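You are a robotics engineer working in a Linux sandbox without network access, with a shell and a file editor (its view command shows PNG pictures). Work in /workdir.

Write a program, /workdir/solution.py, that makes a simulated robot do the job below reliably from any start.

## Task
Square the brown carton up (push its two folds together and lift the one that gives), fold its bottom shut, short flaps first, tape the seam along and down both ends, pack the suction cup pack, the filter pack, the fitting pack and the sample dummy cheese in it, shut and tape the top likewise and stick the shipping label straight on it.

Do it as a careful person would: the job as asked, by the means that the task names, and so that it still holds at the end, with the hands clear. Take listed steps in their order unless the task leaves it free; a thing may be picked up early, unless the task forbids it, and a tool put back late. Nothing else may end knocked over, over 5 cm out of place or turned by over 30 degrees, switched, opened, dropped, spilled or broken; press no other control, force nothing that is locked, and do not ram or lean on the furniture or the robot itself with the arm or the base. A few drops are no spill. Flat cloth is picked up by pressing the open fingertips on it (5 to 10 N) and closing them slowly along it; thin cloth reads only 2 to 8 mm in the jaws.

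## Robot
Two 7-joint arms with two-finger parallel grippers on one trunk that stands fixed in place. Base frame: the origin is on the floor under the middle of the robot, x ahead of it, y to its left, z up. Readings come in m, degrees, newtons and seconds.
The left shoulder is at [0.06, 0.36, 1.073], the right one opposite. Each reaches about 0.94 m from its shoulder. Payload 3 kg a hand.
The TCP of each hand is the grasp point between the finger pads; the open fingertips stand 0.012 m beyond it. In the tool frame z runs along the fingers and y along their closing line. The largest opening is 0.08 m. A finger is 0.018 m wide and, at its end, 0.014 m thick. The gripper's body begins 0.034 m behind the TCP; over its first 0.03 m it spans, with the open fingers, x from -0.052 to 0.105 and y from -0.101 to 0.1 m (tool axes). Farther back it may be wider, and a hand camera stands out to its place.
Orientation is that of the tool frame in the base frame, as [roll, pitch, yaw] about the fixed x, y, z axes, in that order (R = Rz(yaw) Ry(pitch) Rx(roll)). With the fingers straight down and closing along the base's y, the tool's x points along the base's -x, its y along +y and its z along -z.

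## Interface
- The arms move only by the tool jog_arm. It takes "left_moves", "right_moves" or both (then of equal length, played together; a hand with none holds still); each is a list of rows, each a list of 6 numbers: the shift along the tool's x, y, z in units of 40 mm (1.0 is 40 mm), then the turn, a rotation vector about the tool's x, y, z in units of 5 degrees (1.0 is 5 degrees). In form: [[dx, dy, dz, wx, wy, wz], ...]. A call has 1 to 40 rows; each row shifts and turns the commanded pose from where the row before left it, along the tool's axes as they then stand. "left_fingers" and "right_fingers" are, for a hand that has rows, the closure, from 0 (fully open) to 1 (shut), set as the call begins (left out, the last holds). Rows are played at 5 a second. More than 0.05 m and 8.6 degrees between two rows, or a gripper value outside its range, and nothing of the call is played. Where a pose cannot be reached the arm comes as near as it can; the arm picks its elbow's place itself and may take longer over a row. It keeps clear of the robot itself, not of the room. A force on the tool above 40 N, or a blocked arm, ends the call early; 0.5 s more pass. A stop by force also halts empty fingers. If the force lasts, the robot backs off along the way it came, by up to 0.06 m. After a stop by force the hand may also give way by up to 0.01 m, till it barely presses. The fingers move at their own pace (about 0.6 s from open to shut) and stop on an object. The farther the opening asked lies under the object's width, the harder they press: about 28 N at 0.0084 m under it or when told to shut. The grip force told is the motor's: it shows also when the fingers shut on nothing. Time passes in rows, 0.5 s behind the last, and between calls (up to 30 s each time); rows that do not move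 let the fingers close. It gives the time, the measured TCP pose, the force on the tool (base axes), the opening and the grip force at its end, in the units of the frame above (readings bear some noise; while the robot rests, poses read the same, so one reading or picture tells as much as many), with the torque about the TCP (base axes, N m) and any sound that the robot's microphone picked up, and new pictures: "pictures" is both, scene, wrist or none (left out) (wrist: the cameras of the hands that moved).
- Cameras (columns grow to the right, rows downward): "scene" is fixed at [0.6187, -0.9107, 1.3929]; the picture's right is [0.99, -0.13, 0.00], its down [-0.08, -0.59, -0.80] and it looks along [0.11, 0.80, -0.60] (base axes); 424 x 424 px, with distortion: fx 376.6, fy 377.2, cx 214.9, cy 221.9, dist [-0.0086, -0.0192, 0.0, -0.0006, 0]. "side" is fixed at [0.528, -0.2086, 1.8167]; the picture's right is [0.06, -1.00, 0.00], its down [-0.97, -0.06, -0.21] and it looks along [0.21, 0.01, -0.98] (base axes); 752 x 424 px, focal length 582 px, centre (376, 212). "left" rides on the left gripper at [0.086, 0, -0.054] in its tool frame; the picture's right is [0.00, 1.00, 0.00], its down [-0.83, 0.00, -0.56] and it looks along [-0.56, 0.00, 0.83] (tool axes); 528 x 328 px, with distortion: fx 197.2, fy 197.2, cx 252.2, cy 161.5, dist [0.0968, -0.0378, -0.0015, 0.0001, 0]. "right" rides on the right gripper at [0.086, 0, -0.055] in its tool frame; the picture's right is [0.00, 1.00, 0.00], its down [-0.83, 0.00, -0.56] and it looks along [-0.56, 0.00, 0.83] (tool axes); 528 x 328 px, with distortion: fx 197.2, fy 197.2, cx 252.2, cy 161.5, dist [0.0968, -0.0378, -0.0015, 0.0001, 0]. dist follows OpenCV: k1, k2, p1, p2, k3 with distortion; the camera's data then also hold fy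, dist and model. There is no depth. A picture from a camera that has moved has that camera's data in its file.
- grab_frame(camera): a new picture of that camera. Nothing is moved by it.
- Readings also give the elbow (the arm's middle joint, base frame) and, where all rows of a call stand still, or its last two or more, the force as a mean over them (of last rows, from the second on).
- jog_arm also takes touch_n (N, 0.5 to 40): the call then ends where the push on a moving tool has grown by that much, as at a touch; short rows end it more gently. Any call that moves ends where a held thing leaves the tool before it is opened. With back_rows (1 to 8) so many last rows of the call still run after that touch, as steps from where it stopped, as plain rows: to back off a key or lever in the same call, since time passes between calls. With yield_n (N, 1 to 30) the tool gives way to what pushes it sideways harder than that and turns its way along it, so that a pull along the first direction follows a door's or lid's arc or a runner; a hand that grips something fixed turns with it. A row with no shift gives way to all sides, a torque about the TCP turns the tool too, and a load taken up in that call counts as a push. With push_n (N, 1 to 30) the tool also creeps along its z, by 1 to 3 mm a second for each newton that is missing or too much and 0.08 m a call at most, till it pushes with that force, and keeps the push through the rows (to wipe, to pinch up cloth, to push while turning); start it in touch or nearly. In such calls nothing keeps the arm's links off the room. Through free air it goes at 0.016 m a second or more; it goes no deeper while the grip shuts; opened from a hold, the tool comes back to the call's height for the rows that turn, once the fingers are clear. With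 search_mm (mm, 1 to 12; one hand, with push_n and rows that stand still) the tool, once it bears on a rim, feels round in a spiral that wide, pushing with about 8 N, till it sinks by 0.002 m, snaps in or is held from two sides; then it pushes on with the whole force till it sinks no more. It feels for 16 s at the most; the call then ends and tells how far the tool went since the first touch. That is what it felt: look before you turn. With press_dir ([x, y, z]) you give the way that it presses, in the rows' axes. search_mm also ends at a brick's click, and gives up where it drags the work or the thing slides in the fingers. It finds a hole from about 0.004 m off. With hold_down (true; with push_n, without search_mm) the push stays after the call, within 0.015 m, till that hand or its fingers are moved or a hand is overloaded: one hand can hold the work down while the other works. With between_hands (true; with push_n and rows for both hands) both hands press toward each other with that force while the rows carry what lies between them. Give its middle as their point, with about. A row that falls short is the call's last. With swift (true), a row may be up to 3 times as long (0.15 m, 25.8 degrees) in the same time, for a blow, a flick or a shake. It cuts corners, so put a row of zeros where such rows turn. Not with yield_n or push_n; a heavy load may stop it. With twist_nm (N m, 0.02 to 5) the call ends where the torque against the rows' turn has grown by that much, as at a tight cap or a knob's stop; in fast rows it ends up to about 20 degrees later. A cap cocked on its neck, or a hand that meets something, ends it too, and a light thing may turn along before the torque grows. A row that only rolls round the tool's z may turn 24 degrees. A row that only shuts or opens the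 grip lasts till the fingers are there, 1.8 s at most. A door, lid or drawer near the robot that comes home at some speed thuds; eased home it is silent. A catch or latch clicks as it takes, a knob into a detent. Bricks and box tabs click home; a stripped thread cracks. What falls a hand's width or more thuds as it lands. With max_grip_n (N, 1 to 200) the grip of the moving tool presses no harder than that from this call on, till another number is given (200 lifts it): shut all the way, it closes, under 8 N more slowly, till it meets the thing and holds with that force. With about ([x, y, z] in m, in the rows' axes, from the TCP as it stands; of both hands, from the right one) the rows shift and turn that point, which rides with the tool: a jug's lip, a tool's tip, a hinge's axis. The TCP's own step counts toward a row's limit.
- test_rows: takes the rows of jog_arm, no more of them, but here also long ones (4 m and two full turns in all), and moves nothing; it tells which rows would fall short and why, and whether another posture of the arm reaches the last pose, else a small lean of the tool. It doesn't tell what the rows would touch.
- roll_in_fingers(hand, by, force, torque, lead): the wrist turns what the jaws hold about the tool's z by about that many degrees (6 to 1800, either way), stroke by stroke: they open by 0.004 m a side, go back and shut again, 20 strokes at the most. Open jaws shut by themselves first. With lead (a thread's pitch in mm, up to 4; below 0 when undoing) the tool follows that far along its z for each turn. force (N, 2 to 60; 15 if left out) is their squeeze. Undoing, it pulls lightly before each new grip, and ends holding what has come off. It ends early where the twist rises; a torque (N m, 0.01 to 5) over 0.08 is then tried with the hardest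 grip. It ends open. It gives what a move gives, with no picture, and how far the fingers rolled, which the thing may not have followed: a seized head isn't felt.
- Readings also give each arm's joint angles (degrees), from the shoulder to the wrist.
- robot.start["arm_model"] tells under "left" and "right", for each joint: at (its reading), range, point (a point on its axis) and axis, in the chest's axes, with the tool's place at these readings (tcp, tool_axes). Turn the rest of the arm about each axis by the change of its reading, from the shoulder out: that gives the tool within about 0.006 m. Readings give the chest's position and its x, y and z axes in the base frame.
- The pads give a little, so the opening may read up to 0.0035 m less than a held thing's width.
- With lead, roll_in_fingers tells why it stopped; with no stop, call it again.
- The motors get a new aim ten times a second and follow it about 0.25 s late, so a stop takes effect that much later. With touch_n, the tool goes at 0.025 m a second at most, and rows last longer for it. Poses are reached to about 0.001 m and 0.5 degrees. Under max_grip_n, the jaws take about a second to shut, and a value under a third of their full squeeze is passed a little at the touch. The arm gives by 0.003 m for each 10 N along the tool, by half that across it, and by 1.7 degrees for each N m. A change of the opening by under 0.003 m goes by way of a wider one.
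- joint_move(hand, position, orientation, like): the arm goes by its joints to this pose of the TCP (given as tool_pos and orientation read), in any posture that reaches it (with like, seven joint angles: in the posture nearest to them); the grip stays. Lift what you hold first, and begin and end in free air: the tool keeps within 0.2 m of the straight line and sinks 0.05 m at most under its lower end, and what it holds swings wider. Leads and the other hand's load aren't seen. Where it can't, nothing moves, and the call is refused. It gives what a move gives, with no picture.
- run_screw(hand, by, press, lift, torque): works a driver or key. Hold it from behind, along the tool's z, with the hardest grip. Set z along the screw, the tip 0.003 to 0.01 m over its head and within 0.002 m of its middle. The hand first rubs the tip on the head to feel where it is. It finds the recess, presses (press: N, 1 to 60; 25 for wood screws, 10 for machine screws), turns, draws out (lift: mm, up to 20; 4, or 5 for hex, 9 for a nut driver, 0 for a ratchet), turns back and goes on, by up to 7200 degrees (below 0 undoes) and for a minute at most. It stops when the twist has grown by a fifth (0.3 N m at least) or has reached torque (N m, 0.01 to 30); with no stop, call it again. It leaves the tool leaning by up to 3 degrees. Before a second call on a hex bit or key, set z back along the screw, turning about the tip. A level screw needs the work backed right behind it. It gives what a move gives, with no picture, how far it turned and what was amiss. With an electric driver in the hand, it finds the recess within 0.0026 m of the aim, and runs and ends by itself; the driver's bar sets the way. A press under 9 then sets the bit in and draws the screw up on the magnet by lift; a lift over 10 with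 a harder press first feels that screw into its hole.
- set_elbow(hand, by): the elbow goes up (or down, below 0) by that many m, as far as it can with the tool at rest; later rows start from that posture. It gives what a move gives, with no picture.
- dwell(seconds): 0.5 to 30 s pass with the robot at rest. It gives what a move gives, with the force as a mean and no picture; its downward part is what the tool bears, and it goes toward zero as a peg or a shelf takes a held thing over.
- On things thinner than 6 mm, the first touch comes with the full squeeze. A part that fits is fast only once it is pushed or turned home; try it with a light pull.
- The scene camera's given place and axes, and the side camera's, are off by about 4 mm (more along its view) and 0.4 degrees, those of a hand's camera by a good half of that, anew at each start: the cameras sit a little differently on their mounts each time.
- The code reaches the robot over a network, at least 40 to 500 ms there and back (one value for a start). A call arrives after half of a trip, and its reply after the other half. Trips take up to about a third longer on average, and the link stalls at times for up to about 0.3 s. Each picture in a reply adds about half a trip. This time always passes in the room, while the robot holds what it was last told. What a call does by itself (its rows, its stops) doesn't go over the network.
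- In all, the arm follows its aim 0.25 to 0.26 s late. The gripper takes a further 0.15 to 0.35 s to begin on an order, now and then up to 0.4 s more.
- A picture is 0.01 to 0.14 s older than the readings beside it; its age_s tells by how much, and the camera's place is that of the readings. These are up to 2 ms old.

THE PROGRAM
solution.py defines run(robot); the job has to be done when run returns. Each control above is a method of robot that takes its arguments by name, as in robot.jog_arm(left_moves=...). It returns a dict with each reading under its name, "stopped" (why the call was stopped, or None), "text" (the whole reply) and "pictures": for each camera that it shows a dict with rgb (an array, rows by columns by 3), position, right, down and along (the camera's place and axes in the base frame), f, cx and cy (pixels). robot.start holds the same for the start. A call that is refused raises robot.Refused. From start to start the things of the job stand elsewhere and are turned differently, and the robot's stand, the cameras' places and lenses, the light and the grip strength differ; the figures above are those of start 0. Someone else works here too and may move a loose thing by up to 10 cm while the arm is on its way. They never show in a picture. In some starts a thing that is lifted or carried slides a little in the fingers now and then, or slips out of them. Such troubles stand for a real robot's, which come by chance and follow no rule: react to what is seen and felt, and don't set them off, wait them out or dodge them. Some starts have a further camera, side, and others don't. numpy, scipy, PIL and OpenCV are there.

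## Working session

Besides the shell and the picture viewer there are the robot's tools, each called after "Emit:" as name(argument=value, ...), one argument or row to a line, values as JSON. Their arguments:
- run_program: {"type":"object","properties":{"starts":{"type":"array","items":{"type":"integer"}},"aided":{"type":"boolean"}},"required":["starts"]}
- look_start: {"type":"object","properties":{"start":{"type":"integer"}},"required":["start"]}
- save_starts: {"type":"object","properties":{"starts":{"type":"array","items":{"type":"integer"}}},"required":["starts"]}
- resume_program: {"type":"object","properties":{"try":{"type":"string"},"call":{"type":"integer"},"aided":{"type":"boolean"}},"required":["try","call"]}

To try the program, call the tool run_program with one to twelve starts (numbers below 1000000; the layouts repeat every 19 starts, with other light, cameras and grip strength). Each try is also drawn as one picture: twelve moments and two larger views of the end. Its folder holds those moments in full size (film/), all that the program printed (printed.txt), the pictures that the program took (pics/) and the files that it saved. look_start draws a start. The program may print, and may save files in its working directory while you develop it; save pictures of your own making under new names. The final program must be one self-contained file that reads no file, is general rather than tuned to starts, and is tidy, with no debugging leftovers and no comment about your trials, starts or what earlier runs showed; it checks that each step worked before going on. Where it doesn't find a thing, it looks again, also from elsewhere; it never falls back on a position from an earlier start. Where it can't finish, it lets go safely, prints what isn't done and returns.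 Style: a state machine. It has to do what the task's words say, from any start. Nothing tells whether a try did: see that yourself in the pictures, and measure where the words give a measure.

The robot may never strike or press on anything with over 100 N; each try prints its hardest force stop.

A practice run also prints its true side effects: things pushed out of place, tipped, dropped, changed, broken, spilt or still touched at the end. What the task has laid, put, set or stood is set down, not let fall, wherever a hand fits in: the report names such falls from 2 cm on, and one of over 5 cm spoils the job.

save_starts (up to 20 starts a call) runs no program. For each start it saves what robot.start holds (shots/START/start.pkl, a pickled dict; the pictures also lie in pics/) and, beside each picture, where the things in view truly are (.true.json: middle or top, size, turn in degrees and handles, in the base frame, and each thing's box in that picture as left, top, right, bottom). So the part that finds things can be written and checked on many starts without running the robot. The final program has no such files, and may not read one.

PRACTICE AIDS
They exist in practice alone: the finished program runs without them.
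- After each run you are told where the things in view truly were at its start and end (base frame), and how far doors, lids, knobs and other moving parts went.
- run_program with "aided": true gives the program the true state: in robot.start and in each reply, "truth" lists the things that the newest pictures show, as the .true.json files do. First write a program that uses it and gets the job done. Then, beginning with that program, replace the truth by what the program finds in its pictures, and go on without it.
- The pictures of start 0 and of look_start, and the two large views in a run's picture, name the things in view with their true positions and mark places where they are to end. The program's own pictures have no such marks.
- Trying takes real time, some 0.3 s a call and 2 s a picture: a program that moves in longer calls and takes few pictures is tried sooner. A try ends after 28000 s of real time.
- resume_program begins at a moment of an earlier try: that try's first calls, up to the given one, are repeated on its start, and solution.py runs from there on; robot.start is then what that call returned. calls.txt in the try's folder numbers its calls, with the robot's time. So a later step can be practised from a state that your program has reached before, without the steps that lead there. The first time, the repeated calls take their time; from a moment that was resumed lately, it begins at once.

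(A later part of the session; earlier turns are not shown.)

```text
truly, parts that move: brown carton left bottom flap turns from 90 (shut) to 0 (open) degrees: 0 at the start, -5.7 to 109.4 on the way, 82.5 at the end; brown carton front bottom flap turns from 90 (shut) to 0 (open) degrees: 0 at the start, -107.7 to 9 on the way, -16.5 at the end; brown carton back bottom flap turns from 90 (shut) to 0 (open) degrees: 0 at the start, -106.7 to 90 on the way, 37.8 at the end; brown carton left wall turns from 90 (shut) to 0 (open) degrees: 2 at the start, 2 to 133 on the way, 87.4 at the end; brown carton right bottom flap turns from 90 (shut) to 0 (open) degrees: -0 at the start, -1.1 to 109.5 on the way, 88.4 at the end; brown carton back wall turns from 90 (shut) to 0 (open) degrees: 178 at the start, 47 to 178 on the way, 92.6 at the end; brown carton right wall turns from 90 (shut) to 0 (open) degrees: 2 at the start, 2 to 133 on the way, 87.4 at the end; brown carton back top flap turns from 90 (shut) to 0 (open) degrees: 0 at the start, -0.7 to 11.8 on the way, 0.7 at the end
hold_flaps: the long flaps don't go down level
fold_right_flap: the right flap doesn't fold down
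fold_right_flap: the right flap doesn't fold down
fold_right_flap: the right flap doesn't fold down
fold_right_flap: the right flap doesn't fold down
Not done: shut and tape its bottom; pack the suction cup pack; pack the filter pack; pack the fitting pack; pack the sample dummy cheese; shut and tape its top; stick the label on

start 99: the program ran to its end; ended at 1107 s after 422 calls; force stops 0; side effects: none; picture: runs/064_start99/film.png
truly, at the start (base frame, m): brown carton middle [0.765, -0.155, 0.742], turned -90.0 degrees; suction cup pack middle [0.804, 0.127, 0.758], turned -67.0 degrees; brown carton inside top [0.723, -0.155, 0.818], turned -90.0 degrees; filter pack middle [0.618, 0.145, 0.76], turned 139.0 degrees; fitting pack middle [0.732, 0.249, 0.754], turned -126.0 degrees; sample dummy cheese middle [0.737, 0.01, 0.758], turned -75.0 degrees; shipping label middle [0.92, 0.115, 0.815], turned -90.0 degrees; brown carton back bottom flap middle [0.679, -0.305, 0.751], turned to 0.0 degrees (shut 90.0, open 0.0); brown carton front bottom flap middle [0.679, -0.155, 0.742], turned to 0.0 degrees (shut 90.0, open 0.0); brown carton right bottom flap middle [0.683, -0.335, 0.744], turned to -0.0 degrees (shut 90.0, open 0.0); brown carton left bottom flap middle [0.683, -0.125, 0.748], turned to 0.0 degrees (shut 90.0, open 0.0); brown carton back wall middle [0.765, -0.305, 0.751], turned to 178.0 degrees (shut 90.0, open 0.0); brown carton right wall middle [0.765, -0.335, 0.744], turned to 2.0 degrees (shut 90.0, open 0.0); brown carton left wall middle [0.765, -0.125, 0.748], turned to 2.0 degrees (shut 90.0, open 0.0); label feeder middle [0.946, 0.115, 0.777], turned -90.0 degrees; brown carton back top flap middle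 [0.851, -0.305, 0.751], turned to 0.0 degrees (shut 90.0, open 0.0)
truly, at the end (base frame, m): brown carton middle [0.695, -0.285, 0.864], turned 2.0 degrees; suction cup pack middle [0.754, 0.127, 0.758], turned -67.0 degrees; brown carton inside top [0.693, -0.208, 0.906], turned 2.0 degrees; filter pack middle [0.618, 0.145, 0.76], turned 139.0 degrees; fitting pack middle [0.732, 0.249, 0.754], turned -126.0 degrees; sample dummy cheese middle [0.737, 0.01, 0.758], turned -75.0 degrees; shipping label middle [0.92, 0.115, 0.815], turned -90.0 degrees; brown carton right bottom flap middle [0.762, -0.206, 0.908], turned to 89.9 degrees (shut 90.0, open 0.0); brown carton back bottom flap middle [0.694, -0.169, 0.912], turned to 90.2 degrees (shut 90.0, open 0.0); brown carton front bottom flap middle [0.694, -0.247, 0.912], turned to 90.2 degrees (shut 90.0, open 0.0); brown carton right wall middle [0.8, -0.205, 0.864], turned to 89.1 degrees (shut 90.0, open 0.0); brown carton left bottom flap middle [0.625, -0.21, 0.908], turned to 89.9 degrees (shut 90.0, open 0.0); brown carton back wall middle [0.693, -0.131, 0.864], turned to 90.9 degrees (shut 90.0, open 0.0); brown carton right top flap middle [0.8, -0.205, 0.782], turned to -0.0 degrees (shut 90.0, open 0.0); brown carton left wall middle [0.587, -0.211, 0.864], turned to 89.1 degrees (shut 90.0, open 0.0); brown carton back top flap middle [0.693, -0.132, 0.778], turned to 1.6 degrees (shut 90.0, open 0.0)
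truly, parts that move: brown carton back bottom flap turns from 90 (shut) to 0 (open) degrees: 0 at the start, -107.8 to 90.3 on the way, 90.2 at the end; brown carton front bottom flap turns from 90 (shut) to 0 (open) degrees: 0 at the start, -110.2 to 90.3 on the way, 90.2 at the end; brown carton right bottom flap turns from 90 (shut) to 0 (open) degrees: -0 at the start, -1.1 to 108.8 on the way, 89.9 at the end; brown carton left bottom flap turns from 90 (shut) to 0 (open) degrees: 0 at the start, -5.8 to 109.9 on the way, 89.9 at the end; brown carton back wall turns from 90 (shut) to 0 (open) degrees: 178 at the start, 45 to 178 on the way, 90.9 at the end; brown carton right wall turns from 90 (shut) to 0 (open) degrees: 2 at the start, 2 to 135 on the way, 89.1 at the end; brown carton left wall turns from 90 (shut) to 0 (open) degrees: 2 at the start, 2 to 135 on the way, 89.1 at the end; brown carton back top flap turns from 90 (shut) to 0 (open) degrees: 0 at the start, -1.4 to 5.6 on the way, 1.6 at the end
return_gun: the held thing left the tool (injected)
fetch_gun: the tape gun doesn't come to lie ready
fetch_gun: the tape gun doesn't come to lie ready
fetch_gun: the tape gun doesn't come to lie ready
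fetch_gun: the tape gun doesn't come to lie ready
Not done: pack the suction cup pack; pack the filter pack; pack the fitting pack; pack the sample dummy cheese; shut and tape its top; stick the label on; put the tape gun back

start 100: the program ran to its end; ended at 1029 s after 456 calls; force stops 0; side effects: none; picture: runs/064_start100/film.png
truly, at the start (base frame, m): brown carton middle [0.792, -0.293, 0.742], turned -117.0 degrees; suction cup pack middle [0.705, -0.095, 0.758], turned 110.0 degrees; brown carton inside top [0.754, -0.274, 0.818], turned -117.0 degrees; filter pack middle [0.836, -0.098, 0.76], turned -46.0 degrees; fitting pack middle [0.708, 0.104, 0.754], turned 67.0 degrees; sample dummy cheese middle [0.659, 0.009, 0.758], turned -37.0 degrees; shipping label middle [0.825, 0.05, 0.815], turned -64.0 degrees; brown carton back bottom flap middle [0.648, -0.389, 0.751], turned to 0.0 degrees (shut 90.0, open 0.0); brown carton front bottom flap middle [0.715, -0.255, 0.742], turned to 0.0 degrees (shut 90.0, open 0.0); brown carton left bottom flap middle [0.732, -0.229, 0.748], turned to 0.0 degrees (shut 90.0, open 0.0); brown carton back wall middle [0.725, -0.427, 0.751], turned to 178.0 degrees (shut 90.0, open 0.0)
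truly, at the end (base frame, m): brown carton middle [0.7, -0.273, 0.864], turned 4.0 degrees; suction cup pack middle [0.636, 0.167, 0.758], turned 103.0 degrees; brown carton inside top [0.694, -0.196, 0.906], turned 4.0 degrees; filter pack middle [0.731, 0.203, 0.76], turned -30.0 degrees; fitting pack middle [0.708, 0.104, 0.754], turned 67.0 degrees; sample dummy cheese middle [0.659, 0.009, 0.758], turned -37.0 degrees; shipping label middle [0.825, 0.05, 0.815], turned -64.0 degrees; brown carton right bottom flap middle [0.766, -0.19, 0.908], turned to 89.9 degrees (shut 90.0, open 0.0); brown carton back bottom flap middle [0.698, -0.157, 0.912], turned to 90.2 degrees (shut 90.0, open 0.0); brown carton front bottom flap middle [0.697, -0.235, 0.912], turned to 90.2 degrees (shut 90.0, open 0.0); brown carton right wall middle [0.804, -0.188, 0.864], turned to 87.5 degrees (shut 90.0, open 0.0); brown carton back wall middle [0.695, -0.119, 0.864], turned to 92.5 degrees (shut 90.0, open 0.0); brown carton left bottom flap middle [0.629, -0.203, 0.908], turned to 89.9 degrees (shut 90.0, open 0.0); brown carton right top flap middle [0.804, -0.189, 0.782], turned to -0.0 degrees (shut 90.0, open 0.0); brown carton left wall middle [0.591, -0.204, 0.864], turned to 87.5 degrees (shut 90.0, open 0.0); brown carton back top flap middle [0.695, -0.12, 0.778], turned to 1.8 degrees (shut 90.0, open 0.0)
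truly, parts that move: brown carton back bottom flap turns from 90 (shut) to 0 (open) degrees: 0 at the start, -108 to 90.3 on the way, 90.2 at the end; brown carton front bottom flap turns from 90 (shut) to 0 (open) degrees: 0 at the start, -109.4 to 90.3 on the way, 90.2 at the end; brown carton left bottom flap turns from 90 (shut) to 0 (open) degrees: 0 at the start, -4.3 to 109.1 on the way, 89.9 at the end; brown carton back wall turns from 90 (shut) to 0 (open) degrees: 178 at the start, 45.3 to 178 on the way, 92.5 at the end; brown carton back top flap turns from 90 (shut) to 0 (open) degrees: 0 at the start, -0.4 to 4.6 on the way, 1.8 at the end; brown carton left wall turns from 90 (shut) to 0 (open) degrees: 2 at the start, 2 to 134.7 on the way, 87.5 at the end; brown carton left top flap turns from 90 (shut) to 0 (open) degrees: 0 at the start, 0 to 0 on the way, 0 at the end; brown carton front top flap turns from 90 (shut) to 0 (open) degrees: 0 at the start, -0.9 to 3.4 on the way, 1 at the end
return_gun: the held thing left the tool (injected)
return_gun: stopped in row 6 (right hand): the held thing left the tool; the commanded pose is now the measured one
fetch_gun: the tape gun doesn't come to lie ready
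fetch_gun: the tape gun doesn't come to lie ready
fetch_gun: the tape gun doesn't come to lie ready
fetch_gun: the tape gun doesn't come to lie ready
Not done: pack the suction cup pack; pack the filter pack; pack the fitting pack; pack the sample dummy cheese; shut and tape its top; stick the label on; put the tape gun back

start 101: the program ran to its end; ended at 433 s after 179 calls; force stops 0; side effects: none; picture: runs/064_start101/film.png
truly, at the start (base frame, m): brown carton middle [0.665, -0.257, 0.742], turned -95.0 degrees; suction cup pack middle [0.634, -0.067, 0.758], turned 103.0 degrees; brown carton inside top [0.623, -0.253, 0.818], turned -95.0 degrees; filter pack middle [0.664, 0.062, 0.76], turned -31.0 degrees; fitting pack middle [0.847, 0.071, 0.754], turned 32.0 degrees; sample dummy cheese middle [0.689, 0.159, 0.758], turned 175.0 degrees; shipping label middle [0.824, -0.052, 0.815], turned -95.0 degrees; brown carton left bottom flap middle [0.586, -0.22, 0.748], turned to 0.0 degrees (shut 90.0, open 0.0); brown carton front bottom flap middle [0.579, -0.25, 0.742], turned to 0.0 degrees (shut 90.0, open 0.0); brown carton back bottom flap middle [0.567, -0.399, 0.751], turned to 0.0 degrees (shut 90.0, open 0.0); brown carton right bottom flap middle [0.568, -0.43, 0.744], turned to -0.0 degrees (shut 90.0, open 0.0); brown carton left wall middle [0.668, -0.227, 0.748], turned to 2.0 degrees (shut 90.0, open 0.0); brown carton back wall middle [0.653, -0.406, 0.751], turned to 178.0 degrees (shut 90.0, open 0.0); brown carton left top flap middle [0.75, -0.234, 0.748], turned to 0.0 degrees (shut 90.0, open 0.0); brown carton front top flap middle [0.751, -0.264, 0.742], turned to 0.0 degrees (shut 90.0, open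 0.0); brown carton back top flap middle [0.739, -0.414, 0.751], turned to 0.0 degrees (shut 90.0, open 0.0)
truly, at the end (base frame, m): brown carton middle [0.678, -0.309, 0.864], turned 2.0 degrees; suction cup pack middle [0.589, 0.001, 0.758], turned 111.0 degrees; brown carton inside top [0.675, -0.232, 0.906], turned 2.0 degrees; filter pack middle [0.664, 0.062, 0.76], turned -31.0 degrees; fitting pack middle [0.835, 0.117, 0.754], turned 32.0 degrees; sample dummy cheese middle [0.689, 0.159, 0.758], turned 175.0 degrees; shipping label middle [0.824, -0.052, 0.815], turned -95.0 degrees; brown carton right bottom flap middle [0.747, -0.228, 0.908], turned to 89.9 degrees (shut 90.0, open 0.0); brown carton back bottom flap middle [0.68, -0.193, 0.912], turned to 90.2 degrees (shut 90.0, open 0.0); brown carton front bottom flap middle [0.676, -0.27, 0.912], turned to 90.2 degrees (shut 90.0, open 0.0); brown carton right wall middle [0.785, -0.228, 0.864], turned to 87.5 degrees (shut 90.0, open 0.0); brown carton left bottom flap middle [0.609, -0.236, 0.908], turned to 89.9 degrees (shut 90.0, open 0.0); brown carton back wall middle [0.678, -0.155, 0.864], turned to 92.5 degrees (shut 90.0, open 0.0); brown carton right top flap middle [0.785, -0.228, 0.782], turned to -0.0 degrees (shut 90.0, open 0.0); brown carton left wall middle [0.571, -0.236, 0.864], turned to 87.5 degrees (shut 90.0, open 0.0); brown carton back top flap middle [0.678, -0.156, 0.778], turned to 1.7 degrees (shut 90.0, open 0.0)
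truly, parts that move: brown carton left bottom flap turns from 90 (shut) to 0 (open) degrees: 0 at the start, -5.9 to 107.3 on the way, 89.9 at the end; brown carton front bottom flap turns from 90 (shut) to 0 (open) degrees: 0 at the start, -106.1 to 90.3 on the way, 90.2 at the end; brown carton back bottom flap turns from 90 (shut) to 0 (open) degrees: 0 at the start, -112.3 to 90.3 on the way, 90.2 at the end; brown carton right bottom flap turns from 90 (shut) to 0 (open) degrees: -0 at the start, -2.4 to 110.5 on the way, 89.9 at the end; brown carton left wall turns from 90 (shut) to 0 (open) degrees: 2 at the start, 2 to 133.2 on the way, 87.5 at the end; brown carton back wall turns from 90 (shut) to 0 (open) degrees: 178 at the start, 46.8 to 178 on the way, 92.5 at the end; brown carton left top flap turns from 90 (shut) to 0 (open) degrees: 0 at the start, 0 to 0 on the way, 0 at the end; brown carton front top flap turns from 90 (shut) to 0 (open) degrees: 0 at the start, -1.4 to 4.3 on the way, 0.7 at the end
clear_room: stopped in row 5 (left hand): the held thing left the tool; the commanded pose is now the measured one
tape_near_half: the held thing left the tool (injected)
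Not done: pack the suction cup pack; pack the filter pack; pack the fitting pack; pack the sample dummy cheese; shut and tape its top; stick the label on

start 102: the program ran to its end; ended at 695 s after 277 calls; force stops 0; side effects: none; picture: runs/064_start102/film.png
truly, at the start (base frame, m): brown carton middle [0.704, -0.207, 0.742], turned -58.0 degrees; suction cup pack middle [0.599, 0.212, 0.758], turned 96.0 degrees; brown carton inside top [0.668, -0.229, 0.818], turned -58.0 degrees; filter pack middle [0.658, -0.037, 0.76], turned 18.0 degrees; fitting pack middle [0.664, 0.085, 0.754], turned -16.0 degrees; sample dummy cheese middle [0.765, 0.033, 0.758], turned 11.0 degrees; shipping label middle [0.894, 0.159, 0.815], turned -115.0 degrees; brown carton left bottom flap middle [0.618, -0.225, 0.748], turned to 0.0 degrees (shut 90.0, open 0.0); brown carton front bottom flap middle [0.631, -0.253, 0.742], turned to 0.0 degrees (shut 90.0, open 0.0); brown carton left wall middle [0.688, -0.181, 0.748], turned to 2.0 degrees (shut 90.0, open 0.0); brown carton back bottom flap middle [0.711, -0.379, 0.751], turned to 0.0 degrees (shut 90.0, open 0.0); brown carton back wall middle [0.784, -0.333, 0.751], turned to 178.0 degrees (shut 90.0, open 0.0); brown carton left top flap middle [0.757, -0.137, 0.748], turned to 0.0 degrees (shut 90.0, open 0.0); brown carton front top flap middle [0.777, -0.16, 0.742], turned to 0.0 degrees (shut 90.0, open 0.0); brown carton back top flap middle [0.857, -0.287, 0.751], turned to 0.0 degrees (shut 90.0, open 0.0); blue tape gun middle [0.761, -0.588, 0.769], turned 0.0 degrees
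truly, at the end (base frame, m): brown carton middle [0.683, -0.28, 0.864], turned 3.0 degrees; suction cup pack middle [0.599, 0.212, 0.758], turned 96.0 degrees; brown carton inside top [0.679, -0.203, 0.906], turned 3.0 degrees; filter pack middle [0.577, 0.013, 0.76], turned -65.0 degrees; fitting pack middle [0.664, 0.085, 0.754], turned -16.0 degrees; sample dummy cheese middle [0.765, 0.033, 0.758], turned 11.0 degrees; shipping label middle [0.894, 0.159, 0.815], turned -115.0 degrees; brown carton right bottom flap middle [0.748, -0.2, 0.908], turned to 89.9 degrees (shut 90.0, open 0.0); brown carton back bottom flap middle [0.678, -0.165, 0.912], turned to 90.2 degrees (shut 90.0, open 0.0); brown carton front bottom flap middle [0.681, -0.242, 0.912], turned to 90.2 degrees (shut 90.0, open 0.0); brown carton right wall middle [0.786, -0.198, 0.864], turned to 89.5 degrees (shut 90.0, open 0.0); brown carton left bottom flap middle [0.611, -0.207, 0.908], turned to 89.9 degrees (shut 90.0, open 0.0); brown carton back wall middle [0.677, -0.126, 0.864], turned to 90.5 degrees (shut 90.0, open 0.0); brown carton right top flap middle [0.786, -0.198, 0.782], turned to -0.0 degrees (shut 90.0, open 0.0); brown carton left wall middle [0.573, -0.208, 0.864], turned to 89.5 degrees (shut 90.0, open 0.0); brown carton back top flap middle [0.677, -0.127, 0.778], turned to 1.3 degrees (shut 90.0, open 0.0)
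truly, parts that move: brown carton left bottom flap turns from 90 (shut) to 0 (open) degrees: 0 at the start, -5.8 to 110.2 on the way, 89.9 at the end; brown carton front bottom flap turns from 90 (shut) to 0 (open) degrees: 0 at the start, -107 to 90.3 on the way, 90.2 at the end; brown carton left wall turns from 90 (shut) to 0 (open) degrees: 2 at the start, 2 to 135 on the way, 89.5 at the end; brown carton back bottom flap turns from 90 (shut) to 0 (open) degrees: 0 at the start, -110.4 to 90.3 on the way, 90.2 at the end; brown carton back wall turns from 90 (shut) to 0 (open) degrees: 178 at the start, 45 to 178 on the way, 90.5 at the end; brown carton left top flap turns from 90 (shut) to 0 (open) degrees: 0 at the start, 0 to 0 on the way, 0 at the end; brown carton front top flap turns from 90 (shut) to 0 (open) degrees: 0 at the start, -1.2 to 3 on the way, 0.8 at the end; brown carton back top flap turns from 90 (shut) to 0 (open) degrees: 0 at the start, -0.1 to 5.6 on the way, 1.3 at the end
clear_room: stopped in row 9 (left hand): the held thing left the tool; the commanded pose is now the measured one
aim_gun: the held thing left the tool (injected)
Not done: pack the suction cup pack; pack the filter pack; pack the fitting pack; pack the sample dummy cheese; shut and tape its top; stick the label on
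```

```bash
cd /workdir && ls runs/064_start91 | head -50 | tr '\n' ' ' && sed -n '/STATE spread_flaps/,$p' runs/064_start91/log.txt | cut -c1-260 | head -60
```

```text
calls.txt film film.png log.txt pics printed.txt shot_004_right.pkl shot_005_left.pkl shot_007_right.pkl shot_013_left.pkl shot_015_left.pkl shot_025_left.pkl shot_028_right.pkl shot_035_right.pkl shot_053_right.pkl shot_059_scene.pkl shot_065_right.pkl shot_078_scene.pkl shot_094_right.pkl shot_105_right.pkl shot_116_right.pkl shot_128_right.pkl solution.py state_000_survey.pkl state_013_clear_room.pkl state_025_clear_room.pkl state_025_lay_straight.pkl state_033_lay_straight.pkl state_035_square_up.pkl state_042_stand_up.pkl state_050_true_up.pkl state_062_true_up.pkl state_065_spread_flaps.pkl state_069_fold_short_flaps.pkl state_082_fold_left_flap.pkl state_092_see_again.pkl state_094_spread_flaps.pkl state_103_see_again.pkl state_105_spread_flaps.pkl state_114_see_again.pkl state_116_spread_flaps.pkl state_125_see_again.pkl state_128_spread_flaps.pkl STATE spread_flaps call 65 t=198 07:00:59
# 66 travel:1320 t=205 L[0.677 -0.153 1.011] F[0.3 -0.1 0.2] w0.0480 g0 q[23 43 19 74 15 48 -62] R[0.679 -0.265 1.010] F[0.6 0.2 -0.2] w0.0474 g0 q[-11 18 14 107 31 59 -107]
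# 67 reach_in:1344 t=207 L[0.678 -0.155 0.974] F[0.7 -0.9 1.8] w0.0480 g0 q[23 46 19 74 15 44 -63] R[0.681 -0.263 0.973] F[-1.2 0.6 0.5] w0.0474 g0 q[-11 21 14 108 30 55 -108]
# 68 spread_flaps:1687 t=211 L[0.677 -0.077 0.910] F[1.0 -0.4 6.4] w0.0479 g0 q[29 46 7 75 -1 56 -53] R[0.683 -0.343 0.909] F[0.2 0.5 4.9] w0.0477 g0 q[-4 24 5 110 5 45 -95]
# 69 spread_flaps:1691 t=214 L[0.678 -0.077 0.985] F[0.2 -0.4 0.1] w0.0482 g0 q[29 42 8 71 -1 65 -53] R[0.682 -0.343 0.986] F[0.8 -0.7 -0.2] w0.0478 g0 q[-4 18 5 108 4 55 -94]
STATE fold_short_flaps call 69 t=214 07:01:20
# 70 travel:1320 t=218 L[0.661 0.181 1.081] F[-0.2 0.3 0.3] w0.0482 g0 q[21 24 -8 83 7 89 13] R[0.664 -0.600 1.083] F[0.3 0.0 -0.1] w0.0478 g0 q[-10 29 -14 75 1 91 -23]
# 71 travel:1320 t=222 L[0.538 -0.213 0.965] F[-0.6 -0.3 -0.2] w0.0563 g0 q[65 34 -12 95 -54 39 98]
# 72 travel:1320 t=226 R[0.824 -0.304 1.007] F[0.0 0.2 -0.8] w0.0557 g0 q[7 46 -5 58 3 75 1]
# 73 fold_short_flaps:1705 t=229 R[0.820 -0.205 1.003] F[-1.4 0.1 0.9] w0.0557 g0 q[1 51 20 53 -16 78 16]
# 74 reach_in:1344 t=232 L[0.560 -0.214 0.962] F[0.5 -0.2 0.1] w0.0563 g0 q[63 36 -12 92 -52 38 95] R[0.820 -0.204 0.966] F[0.6 0.3 -0.5] w0.0557 g0 q[0 52 20 56 -16 74 16]
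# 75 fold_short_flaps:1708 t=236 L[0.619 -0.210 0.931] F[2.6 0.0 6.0] w0.0562 g0 q[58 45 -12 82 -50 35 92] R[0.762 -0.206 0.928] F[-2.2 0.1 4.3] w0.0557 g0 q[-5 41 23 83 -17 59 20]
# 76 fold_short_flaps:1709 t=238 L[0.617 -0.210 0.915] F[2.3 0.2 5.1] w0.0562 g0 q[59 46 -13 82 -51 34 93] R[0.765 -0.206 0.913] F[-4.1 0.5 5.9] w0.0553 g0 q[-5 42 22 83 -17 58 20]
# 77 wait:266 t=241 L[0.617 -0.210 0.914] F[2.2 -0.1 4.3] w0.0562 g0 q[59 46 -13 82 -51 34 93] R[0.765 -0.206 0.913] F[-4.2 0.2 4.4] w0.0553 g0 q[-5 42 22 83 -17 58 20]
# 78 look scene ['fold_short_flaps', '_logged_wait']
    truth [0.697, -0.278, 0.864] 3.0 90 bb=-57 bw=91 fb=-54 lb=108 lt=0 lw=89 rb=109 rt=0 rw=89
# 79 fold_short_flaps:1713 t=244 L[0.614 -0.211 0.940] F[0.0 -0.5 0.1] w0.0562 g0 q[59 44 -12 83 -50 36 91] R[0.765 -0.206 0.945] F[0.1 -0.3 -0.2] w0.0553 g0 q[-5 40 23 82 -16 61 19]
# 80 fold_short_flaps:1714 t=246 R[0.822 -0.205 0.997] F[0.2 -0.2 -0.4] w0.0553 g0 q[1 52 21 52 -17 78 16]
# 81 travel:1320 t=250 R[0.663 -0.601 1.083] F[-0.4 0.5 -0.3] w0.0553 g0 q[-31 29 15 75 -12 91 -16]
# 82 fold_short_flaps:1716 t=253 L[0.541 -0.213 0.963] F[1.1 -0.4 1.1] w0.0563 g0 q[65 34 -13 95 -53 38 97]
STATE fold_left_flap call 82 t=253 07:02:16
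# 83 travel:1320 t=257 L[0.706 -0.034 0.934] F[-0.3 0.0 -0.2] w0.0243 g0 q[-10 49 46 93 11 32 -78] R[0.696 -0.253 0.979] F[0.7 0.5 -1.0] w0.0796 g0 q[-22 26 35 102 -18 57 -71]
# 84 fold_left_flap:1725 t=261 R[0.693 -0.252 0.915] F[-1.8 -1.5 4.8] w0.0799 g1 q[-21 31 34 105 -23 51 -68]
# 85 fold_down:1745 t=264 L[0.712 -0.136 0.972] F[0.4 2.4 -1.0] w0.0244 g0 q[-1 58 49 79 13 31 -76]
# 86 fold_down:1746 t=268 L[0.716 -0.164 0.951] F[0.3 2.7 2.6] w0.0243 g0 q[4 62 47 72 12 31 -76] STOP touch
PRINT fold_left_flap: the left flap doesn't fold down
# 87 open_and_rise:1303 t=270 R[0.694 -0.257 0.916] F[0.0 -1.7 2.5] w0.0796 g0 q[-22 31 34 105 -22 51 -69]
# 88 open_and_rise:1305 t=271 R[0.694 -0.256 0.970] F[0.8 -1.1 0.5] w0.0797 g0 q[-23 27 37 103 -18 56 -71]
# 89 travel:1320 t=275 R[0.662 -0.601 1.082] F[-0.1 0.4 0.1] w0.0797 g0 q[-32 29 16 76 -12 91 -16]
# 90 open_and_rise:1303 t=278 L[0.716 -0.166 0.953] F[-0.6 -0.5 0.7] w0.0445 g0 q[4 62 48 72 12 31 -76]
# 91 open_and_rise:1305 t=280 L[0.714 -0.133 0.986] F[0.8 -0.7 0.4] w0.0445 g0 q[-2 56 50 79 13 32 -76]
# 92 travel:1320 t=285 L[0.664 0.179 1.083] F[0.3 0.4 -0.1] w0.0445 g0 q[1 25 18 82 -3 89 19]
STATE see_again call 92 t=285 07:02:59
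# 93 travel:1320 t=288 R[0.697 -0.209 1.092] F[0.0 -0.5 0.0] w0.0797 g0 q[-5 32 24 71 -8 94 18]
# 94 look right ['see_box', 'look_from']
    truebox [ 0.6915 -0.254   0.9117] yaw 2.0 skew -0.6 | [0.693, -0.331, 0.864] yaw 2.0 tilt 90 bb=5 bt=-1 bw=91 fb=-54 lb=62 lt=0 lw=89 rb=64 rt=0
    box [ 0.6902 -0.206   0.9117] yaw 1.3 skew -2.1 score 0.32 folding 0.018
    truebox [ 0.6915 -0.254   0.9117] yaw 2.0 skew -0.6 | [0.693, -0.331, 0.864] yaw 2.0 tilt 90 bb=5 bt=-1 bw=91 fb=-54 lb=62 lt=0 lw=89 rb=64 rt=0
    box [ 0.6906 -0.2542  0.9117] yaw 3.2 skew -2.1 score 0.56 folding 0.11
STATE spread_flaps call 94 t=288 07:03:03
# 95 travel:1320 t=295 L[0.674 -0.201 1.008] F[1.0 -0.3 0.5] w0.0483 g0 q[18 54 36 63 -7 49 -47] R[0.679 -0.309 1.011] F[0.4 0.5 -0.1] w0.0474 g0 q[-44 25 46 106 15 59 -101]
# 96 reach_in:1344 t=298 L[0.671 -0.201 0.977] F[-0.8 -1.7 6.0] w0.0482 g0 q[17 54 36 66 -8 45 -48] R[0.680 -0.310 0.972] F[-0.2 0.8 -0.3] w0.0474 g0 q[-42 28 44 108 14 54 -102]
# 97 spread_flaps:1687 t=302 L[0.669 -0.122 0.953] F[0.7 0.9 4.5] w0.0484 g0 q[18 49 29 69 -16 60 -42] R[0.683 -0.390 0.927] F[0.5 -0.3 0.4] w0.0474 g0 q[-35 27 33 109 -7 49 -94] STOP stopped in row 15 (left hand): the force on the tool passed its limit at 46 
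PRINT spread_flaps: stopped in row 15 (left hand): the force on the tool passed its limit at 46 N (the readings are from after the stop); the commanded pose is now the measured one
# 98 open_and_rise:1303 t=304 R[0.683 -0.390 0.927] F[0.3 0.0 -0.4] w0.0678 g0 q[-35 27 33 109 -7 49 -94]
# 99 open_and_rise:1305 t=306 R[0.683 -0.397 0.981] F[0.4 0.4 -0.5] w0.0678 g0 q[-37 23 34 107 -4 56 -96]
# 100 travel:1320 t=310 R[0.662 -0.600 1.081] F[-0.7 -0.3 -0.1] w0.0678 g0 q[-30 28 13 76 -11 91 -16]
# 101 open_and_rise:1303 t=313 L[0.669 -0.122 0.954] F[-0.7 -0.9 0.2] w0.0680 g0 q[18 49 29 69 -16 60 -42]
# 102 open_and_rise:1305 t=315 L[0.667 -0.116 1.006] F[-0.2 -0.8 -0.7] w0.0680 g0 q[17 46 30 68 -15 65 -43]
# 103 travel:1320 t=319 L[0.664 0.182 1.079] F[-0.1 0.2 -0.2] w0.0680 g0 q[4 25 14 82 -1 88 18]
STATE see_again call 103 t=319 07:03:40
# 104 travel:1320 t=322 R[0.693 -0.256 1.097] F[0.1 0.5 -0.8] w0.0797 g0 q[-7 28 21 75 -6 93 14]
# 105 look right ['see_box', 'look_from']
    truebox [ 0.6855 -0.1805  0.9117] yaw 3.0 skew -4.7 | [0.683, -0.257, 0.864] yaw 3.0 tilt 90 bb=-5 bw=95 fb=-54 ft=6 lb=62 lw=85 rb=62 rt=0 rw=85
    box [ 0.6836 -0.2558  0.9117] yaw 2.1 skew -2.1 score 0.41 folding 0.018
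    truebox [ 0.6855 -0.1805  0.9117] yaw 3.0 skew -4.7 | [0.683, -0.257, 0.864] yaw 3.0 tilt 90 bb=-5 bw=95 fb=-54 ft=6 lb=62 lw=85 rb=62 rt=0 rw=85
    box [ 0.685  -0.1802  0.9117] yaw 0.9 skew -2.1 score 0.51 folding 0.11
STATE spread_flaps call 105 t=322 07:03:47
# 106 travel:1320 t=328 L[0.669 -0.125 1.008] F[0.8 -0.2 -0.2] w0.0482 g0 q[7 42 37 82 1 44 -57] R[0.673 -0.233 1.006] F[0.9 -1.2 -0.9] w0.0478 g0 q[-34 22 42 110 20 53 -97]
# 107 reach_in:1344 t=331 L[0.669 -0.126 0.975] F[-0.1 0.2 -0.2] w0.0482 g0 q[8 45 36 83 0 41 -58] R[0.669 -0.235 0.975] F[-0.3 -0.4 -0.4] w0.0478 g0 q[-33 24 42 112 20 49 -98]
```

```bash
cd /workdir && sed -n '/STATE true_up/,$p' runs/064_start98/log.txt | cut -c1-260 | head -75
```

```text
STATE true_up call 73 t=191 07:00:21
# 74 travel:1320 t=194 L[0.662 0.181 1.082] F[-0.7 -0.9 -0.5] w0.0402 g0 q[16 24 -2 82 5 89 14]
# 75 travel:1320 t=197 R[0.712 -0.206 1.096] F[0.1 0.3 -0.1] w0.0801 g0 q[16 34 -6 64 6 97 11]
# 76 look right ['see_box', 'look_from']
    truebox [ 0.7115 -0.2105  0.9119] yaw 0.0 skew -27.4 | [0.677, -0.279, 0.864] yaw 0.0 tilt 90 bb=0 bt=0 bw=117 fb=0 ft=0 lb=0 lw=63 rb=0 rw=63
    box [ 0.7132 -0.2088  0.9119] yaw 0.2 skew -26.9 score 0.65 up 0.03
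# 77 travel:1320 t=205 L[0.666 -0.143 1.017] F[0.5 -0.4 0.0] w0.0359 g0 q[44 38 -2 77 -20 49 54] R[0.761 -0.281 1.015] F[0.1 -1.1 -0.1] w0.0358 g0 q[-6 30 16 86 -10 63 -168]
# 78 reach_in:1344 t=207 L[0.666 -0.140 0.973] F[0.1 0.3 0.7] w0.0359 g0 q[44 40 -3 80 -21 44 56] R[0.758 -0.277 0.973] F[0.0 0.5 0.0] w0.0358 g0 q[-6 32 16 89 -10 58 -167]
# 79 true_up:1666 t=209 L[0.666 -0.141 0.973] F[-0.1 1.0 0.8] w0.0030 g44 q[44 40 -2 80 -21 44 55] R[0.759 -0.277 0.976] F[-0.9 -1.6 1.4] w0.0033 g43 q[-6 32 16 88 -10 59 -168]
# 80 true_up:1670 t=214 L[0.509 -0.155 0.978] F[0.8 1.1 0.4] w0.0030 g43 q[55 23 -3 106 -28 40 72] R[0.775 -0.265 0.980] F[-1.4 -1.7 -1.6] w0.0033 g43 q[-5 36 16 82 -11 62 -167]
# 81 wait:266 t=227 L[0.509 -0.155 0.978] F[0.0 0.9 0.5] w0.0030 g43 q[55 23 -3 106 -28 40 72] R[0.774 -0.264 0.981] F[-0.9 -1.7 -1.3] w0.0033 g43 q[-5 36 16 82 -11 62 -167]
# 82 look scene ['true_up', '_logged_wait']
    truth [0.693, -0.266, 0.869] 1.0 90 bb=0 bw=47 fb=0 lb=-6 lt=0 lw=133 rb=-1 rt=0 rw=133
# 83 true_up:1672 t=232 L[0.611 -0.135 0.973] F[-0.8 1.5 4.1] w0.0030 g43 q[47 32 -3 93 -24 40 61] R[0.775 -0.287 0.976] F[-0.5 -1.7 0.1] w0.0033 g43 q[-6 36 16 83 -11 61 -168]
# 84 true_up:1673 t=233 L[0.611 -0.135 0.971] F[0.1 -0.1 0.5] w0.0278 g0 q[47 32 -3 94 -24 40 61] R[0.774 -0.286 0.972] F[0.6 -0.3 0.0] w0.0282 g0 q[-7 35 16 84 -11 60 -168]
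# 85 true_up:1674 t=235 L[0.611 -0.133 1.024] F[1.0 -0.1 0.4] w0.0278 g0 q[46 28 -2 92 -22 45 58] R[0.775 -0.286 1.024] F[0.2 0.8 -0.6] w0.0282 g0 q[-7 33 17 81 -10 66 -169]
STATE true_up call 85 t=235 07:01:43
# 86 travel:1320 t=238 L[0.664 0.178 1.080] F[-0.8 0.1 -0.2] w0.0278 g0 q[17 24 -2 82 5 88 14]
# 87 travel:1320 t=243 R[0.698 -0.210 1.093] F[-0.5 0.0 1.1] w0.0801 g0 q[16 30 -5 70 5 94 11]
# 88 look right ['see_box', 'look_from']
    truebox [ 0.6915 -0.211   0.9119] yaw 0.0 skew 0.1 | [0.692, -0.288, 0.864] yaw 0.0 tilt 90 bb=0 bt=0 bw=90 fb=0 ft=0 lb=-2 lw=90 rb=-1 rw=90
    box [ 0.6934 -0.2106  0.9119] yaw 0.0 skew 1.8 score 0.58 up 0.03
STATE spread_flaps call 88 t=243 07:01:55
# 89 travel:1320 t=249 L[0.678 -0.155 1.009] F[0.3 0.5 -0.6] w0.0481 g0 q[23 44 20 72 14 49 -63] R[0.679 -0.266 1.009] F[0.7 -0.6 0.2] w0.0479 g0 q[-3 17 5 107 34 60 -107]
# 90 reach_in:1344 t=251 L[0.678 -0.155 0.975] F[-0.3 -0.6 -0.1] w0.0481 g0 q[22 46 20 74 15 46 -65] R[0.677 -0.265 0.975] F[0.0 -0.5 -0.2] w0.0479 g0 q[-3 20 6 109 35 56 -109]
# 91 spread_flaps:1687 t=255 L[0.680 -0.078 0.911] F[0.4 -1.6 5.7] w0.0479 g0 q[29 47 8 73 -2 58 -55] R[0.679 -0.344 0.911] F[-2.5 1.2 5.6] w0.0483 g2 q[3 23 -3 112 9 45 -95]
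# 92 spread_flaps:1691 t=257 L[0.679 -0.077 0.987] F[-0.2 -0.8 -0.7] w0.0483 g0 q[28 42 9 70 -2 66 -54] R[0.678 -0.345 0.987] F[0.5 0.2 -1.0] w0.0480 g0 q[3 17 -3 109 7 54 -94]
STATE fold_short_flaps call 92 t=257 07:02:13
# 93 travel:1320 t=260 L[0.663 0.180 1.080] F[-0.3 0.4 0.8] w0.0483 g0 q[23 24 -10 82 7 88 13] R[0.663 -0.599 1.081] F[0.8 -0.1 -0.2] w0.0480 g0 q[-3 30 -24 76 5 91 -25]
# 94 travel:1320 t=264 L[0.538 -0.213 0.968] F[0.2 1.1 0.8] w0.0560 g0 q[66 33 -13 96 -54 36 97]
# 95 travel:1320 t=268 R[0.821 -0.310 1.007] F[-0.5 -0.1 -0.8] w0.0557 g0 q[8 46 -8 60 5 75 2]
# 96 fold_short_flaps:1705 t=273 R[0.819 -0.211 1.003] F[-0.2 -0.2 -0.4] w0.0557 g0 q[2 50 17 54 -13 77 16]
# 97 reach_in:1344 t=275 L[0.558 -0.208 0.962] F[0.9 -0.3 0.1] w0.0560 g0 q[64 35 -13 94 -54 35 95] R[0.820 -0.210 0.968] F[0.1 0.1 0.3] w0.0557 g0 q[2 51 16 57 -13 73 16]
# 98 fold_short_flaps:1708 t=279 L[0.618 -0.211 0.931] F[0.5 -1.4 5.8] w0.0560 g0 q[59 45 -13 83 -50 33 91] R[0.761 -0.210 0.928] F[-1.0 1.3 4.3] w0.0557 g0 q[-1 40 17 84 -13 58 19]
# 99 fold_short_flaps:1709 t=281 L[0.617 -0.210 0.913] F[1.8 -0.4 5.1] w0.0560 g1 q[59 46 -14 83 -51 32 92] R[0.765 -0.211 0.914] F[-5.2 0.9 5.8] w0.0562 g0 q[-1 41 17 83 -13 58 19]
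# 100 wait:266 t=284 L[0.617 -0.210 0.913] F[0.6 0.0 3.4] w0.0560 g0 q[59 46 -14 83 -51 32 92] R[0.765 -0.211 0.913] F[-3.9 -0.7 4.5] w0.0562 g0 q[-1 41 16 83 -13 58 19]
# 101 look scene ['fold_short_flaps', '_logged_wait']
    truth [0.693, -0.288, 0.864] 1.0 90 bb=-54 bw=90 fb=-55 lb=109 lt=0 lw=90 rb=110 rt=0 rw=90
# 102 fold_short_flaps:1713 t=286 L[0.615 -0.209 0.939] F[0.9 -0.3 0.3] w0.0560 g0 q[59 44 -13 84 -50 34 90] R[0.764 -0.211 0.946] F[-0.8 -0.7 -0.1] w0.0560 g0 q[-1 39 17 82 -12 61 18]
# 103 fold_short_flaps:1714 t=288 R[0.820 -0.211 0.997] F[-0.1 0.2 -0.5] w0.0560 g0 q[3 51 16 54 -12 77 16]
# 104 travel:1320 t=292 R[0.662 -0.601 1.081] F[0.0 0.5 0.0] w0.0560 g0 q[-27 28 9 76 -9 91 -17]
# 105 fold_short_flaps:1716 t=294 L[0.538 -0.210 0.964] F[0.1 0.0 -1.5] w0.0561 g0 q[66 33 -14 96 -54 36 97]
STATE fold_left_flap call 105 t=294 07:03:01
# 106 travel:1320 t=299 L[0.717 -0.037 0.933] F[-0.9 0.4 0.2] w0.0243 g0 q[-8 51 44 87 11 36 -79] R[0.694 -0.254 0.981] F[-0.6 0.0 1.0] w0.0799 g0 q[-18 24 30 103 -14 57 -72]
# 107 fold_left_flap:1725 t=302 R[0.694 -0.255 0.917] F[0.7 0.9 3.9] w0.0799 g0 q[-16 29 28 105 -17 49 -70]
# 108 fold_down:1745 t=306 L[0.713 -0.138 0.971] F[1.1 2.2 -0.4] w0.0244 g0 q[-0 58 49 77 13 34 -78]
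# 109 fold_down:1746 t=309 L[0.713 -0.174 0.933] F[1.6 2.7 5.2] w0.0243 g0 q[6 65 47 69 11 32 -77]
# 110 fold_left_flap:1729 t=311 R[0.694 -0.256 0.996] F[0.4 -0.3 -0.2] w0.0799 g0 q[-17 23 30 102 -13 58 -72]
STATE fold_right_flap call 110 t=311 07:03:21
# 111 fold_right_flap:1736 t=313 R[0.734 -0.386 0.933] F[-0.4 0.8 0.8] w0.0799 g0 q[-42 43 38 91 18 62 -110]
# 112 fold_down:1745 t=316 R[0.735 -0.283 0.972] F[0.5 -2.0 1.3] w0.0235 g0 q[-41 42 45 95 27 59 -108]
# 113 fold_down:1746 t=320 R[0.735 -0.247 0.931] F[0.1 -5.2 6.0] w0.0235 g0 q[-37 46 45 96 27 53 -109]
# 114 fold_right_flap:1740 t=323 L[0.712 -0.139 1.032] F[0.3 0.4 -0.3] w0.0242 g0 q[-1 53 50 76 13 38 -74]
STATE hold_flaps call 114 t=323 07:03:42
# 115 hold_flaps:1756 t=326 L[0.606 -0.189 1.014] F[0.0 -1.0 -0.4] w0.0562 g0 q[59 35 -13 84 -21 43 63]
# 116 hold_flaps:1757 t=329 L[0.605 -0.212 0.944] F[0.0 3.5 18.0] w0.0553 g0 q[60 43 -14 82 -22 37 67]
# 117 hold_flaps:1758 t=332 L[0.604 -0.212 0.943] F[-0.4 3.4 14.8] w0.0554 g0 q[60 43 -14 82 -22 37 67]
PRINT hold_flaps: the long flaps don't go down level
# 118 open_and_rise:1303 t=335 R[0.736 -0.248 0.928] F[4.8 -2.8 -1.9] w0.0434 g0 q[-37 46 45 96 27 53 -110]
# 119 open_and_rise:1305 t=337 R[0.734 -0.276 0.969] F[0.1 -0.2 -0.2] w0.0436 g0 q[-40 42 46 95 27 58 -109]
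# 120 travel:1320 t=341 R[0.662 -0.601 1.084] F[0.3 0.5 0.2] w0.0436 g0 q[-30 29 13 75 -11 92 -16]
# 121 open_and_rise:1303 t=343 L[0.604 -0.213 0.935] F[0.8 -1.2 14.6] w0.0735 g0 q[59 44 -13 81 -22 39 66]
# 122 open_and_rise:1305 t=345 L[0.584 -0.212 0.975] F[-0.1 0.3 -0.4] w0.0754 g0 q[61 38 -14 85 -23 41 67]
# 123 travel:1320 t=348 L[0.661 0.182 1.080] F[0.4 0.4 -0.4] w0.0754 g0 q[24 24 -11 83 8 88 12]
STATE see_again call 123 t=348 07:04:18
# 124 travel:1320 t=351 R[0.696 -0.214 1.094] F[0.0 -0.1 0.0] w0.0797 g0 q[-3 31 22 71 -6 94 18]
# 125 look right ['see_box', 'look_from']
    truebox [ 0.673  -0.157   0.9119] yaw 12.0 skew -2.6 | [0.685, -0.233, 0.864] yaw 12.0 tilt 90 bb=38 bw=93 fb=-22 ft=2 lb=82 lw=87 rb=88 rt=0 rw=87
    box [ 0.6814 -0.2066  0.9119] yaw 10.7 skew 1.8 score 0.42 ajar 0.018
    truebox [ 0.673  -0.157   0.9119] yaw 12.0 skew -2.6 | [0.685, -0.233, 0.864] yaw 12.0 tilt 90 bb=38 bw=93 fb=-22 ft=2 lb=82 lw=87 rb=88 rt=0 rw=87
    box [ 0.6808 -0.2062  0.9119] yaw 10.3 skew 1.8 score 0.43 ajar 0.11
STATE fold_right_flap call 125 t=351 07:04:25
# 126 fold_right_flap:1736 t=358 R[0.753 -0.365 0.935] F[0.2 0.3 0.5] w0.0797 g0 q[-39 52 42 78 8 73 -110]
# 127 fold_down:1745 t=361 R[0.733 -0.273 0.970] F[0.4 0.3 0.2] w0.0243 g0 q[-42 49 50 88 16 67 -108]
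# 128 fold_down:1746 t=364 R[0.727 -0.232 0.929] F[0.3 -0.7 0.1] w0.0243 g0 q[-38 52 50 90 16 62 -108]
```

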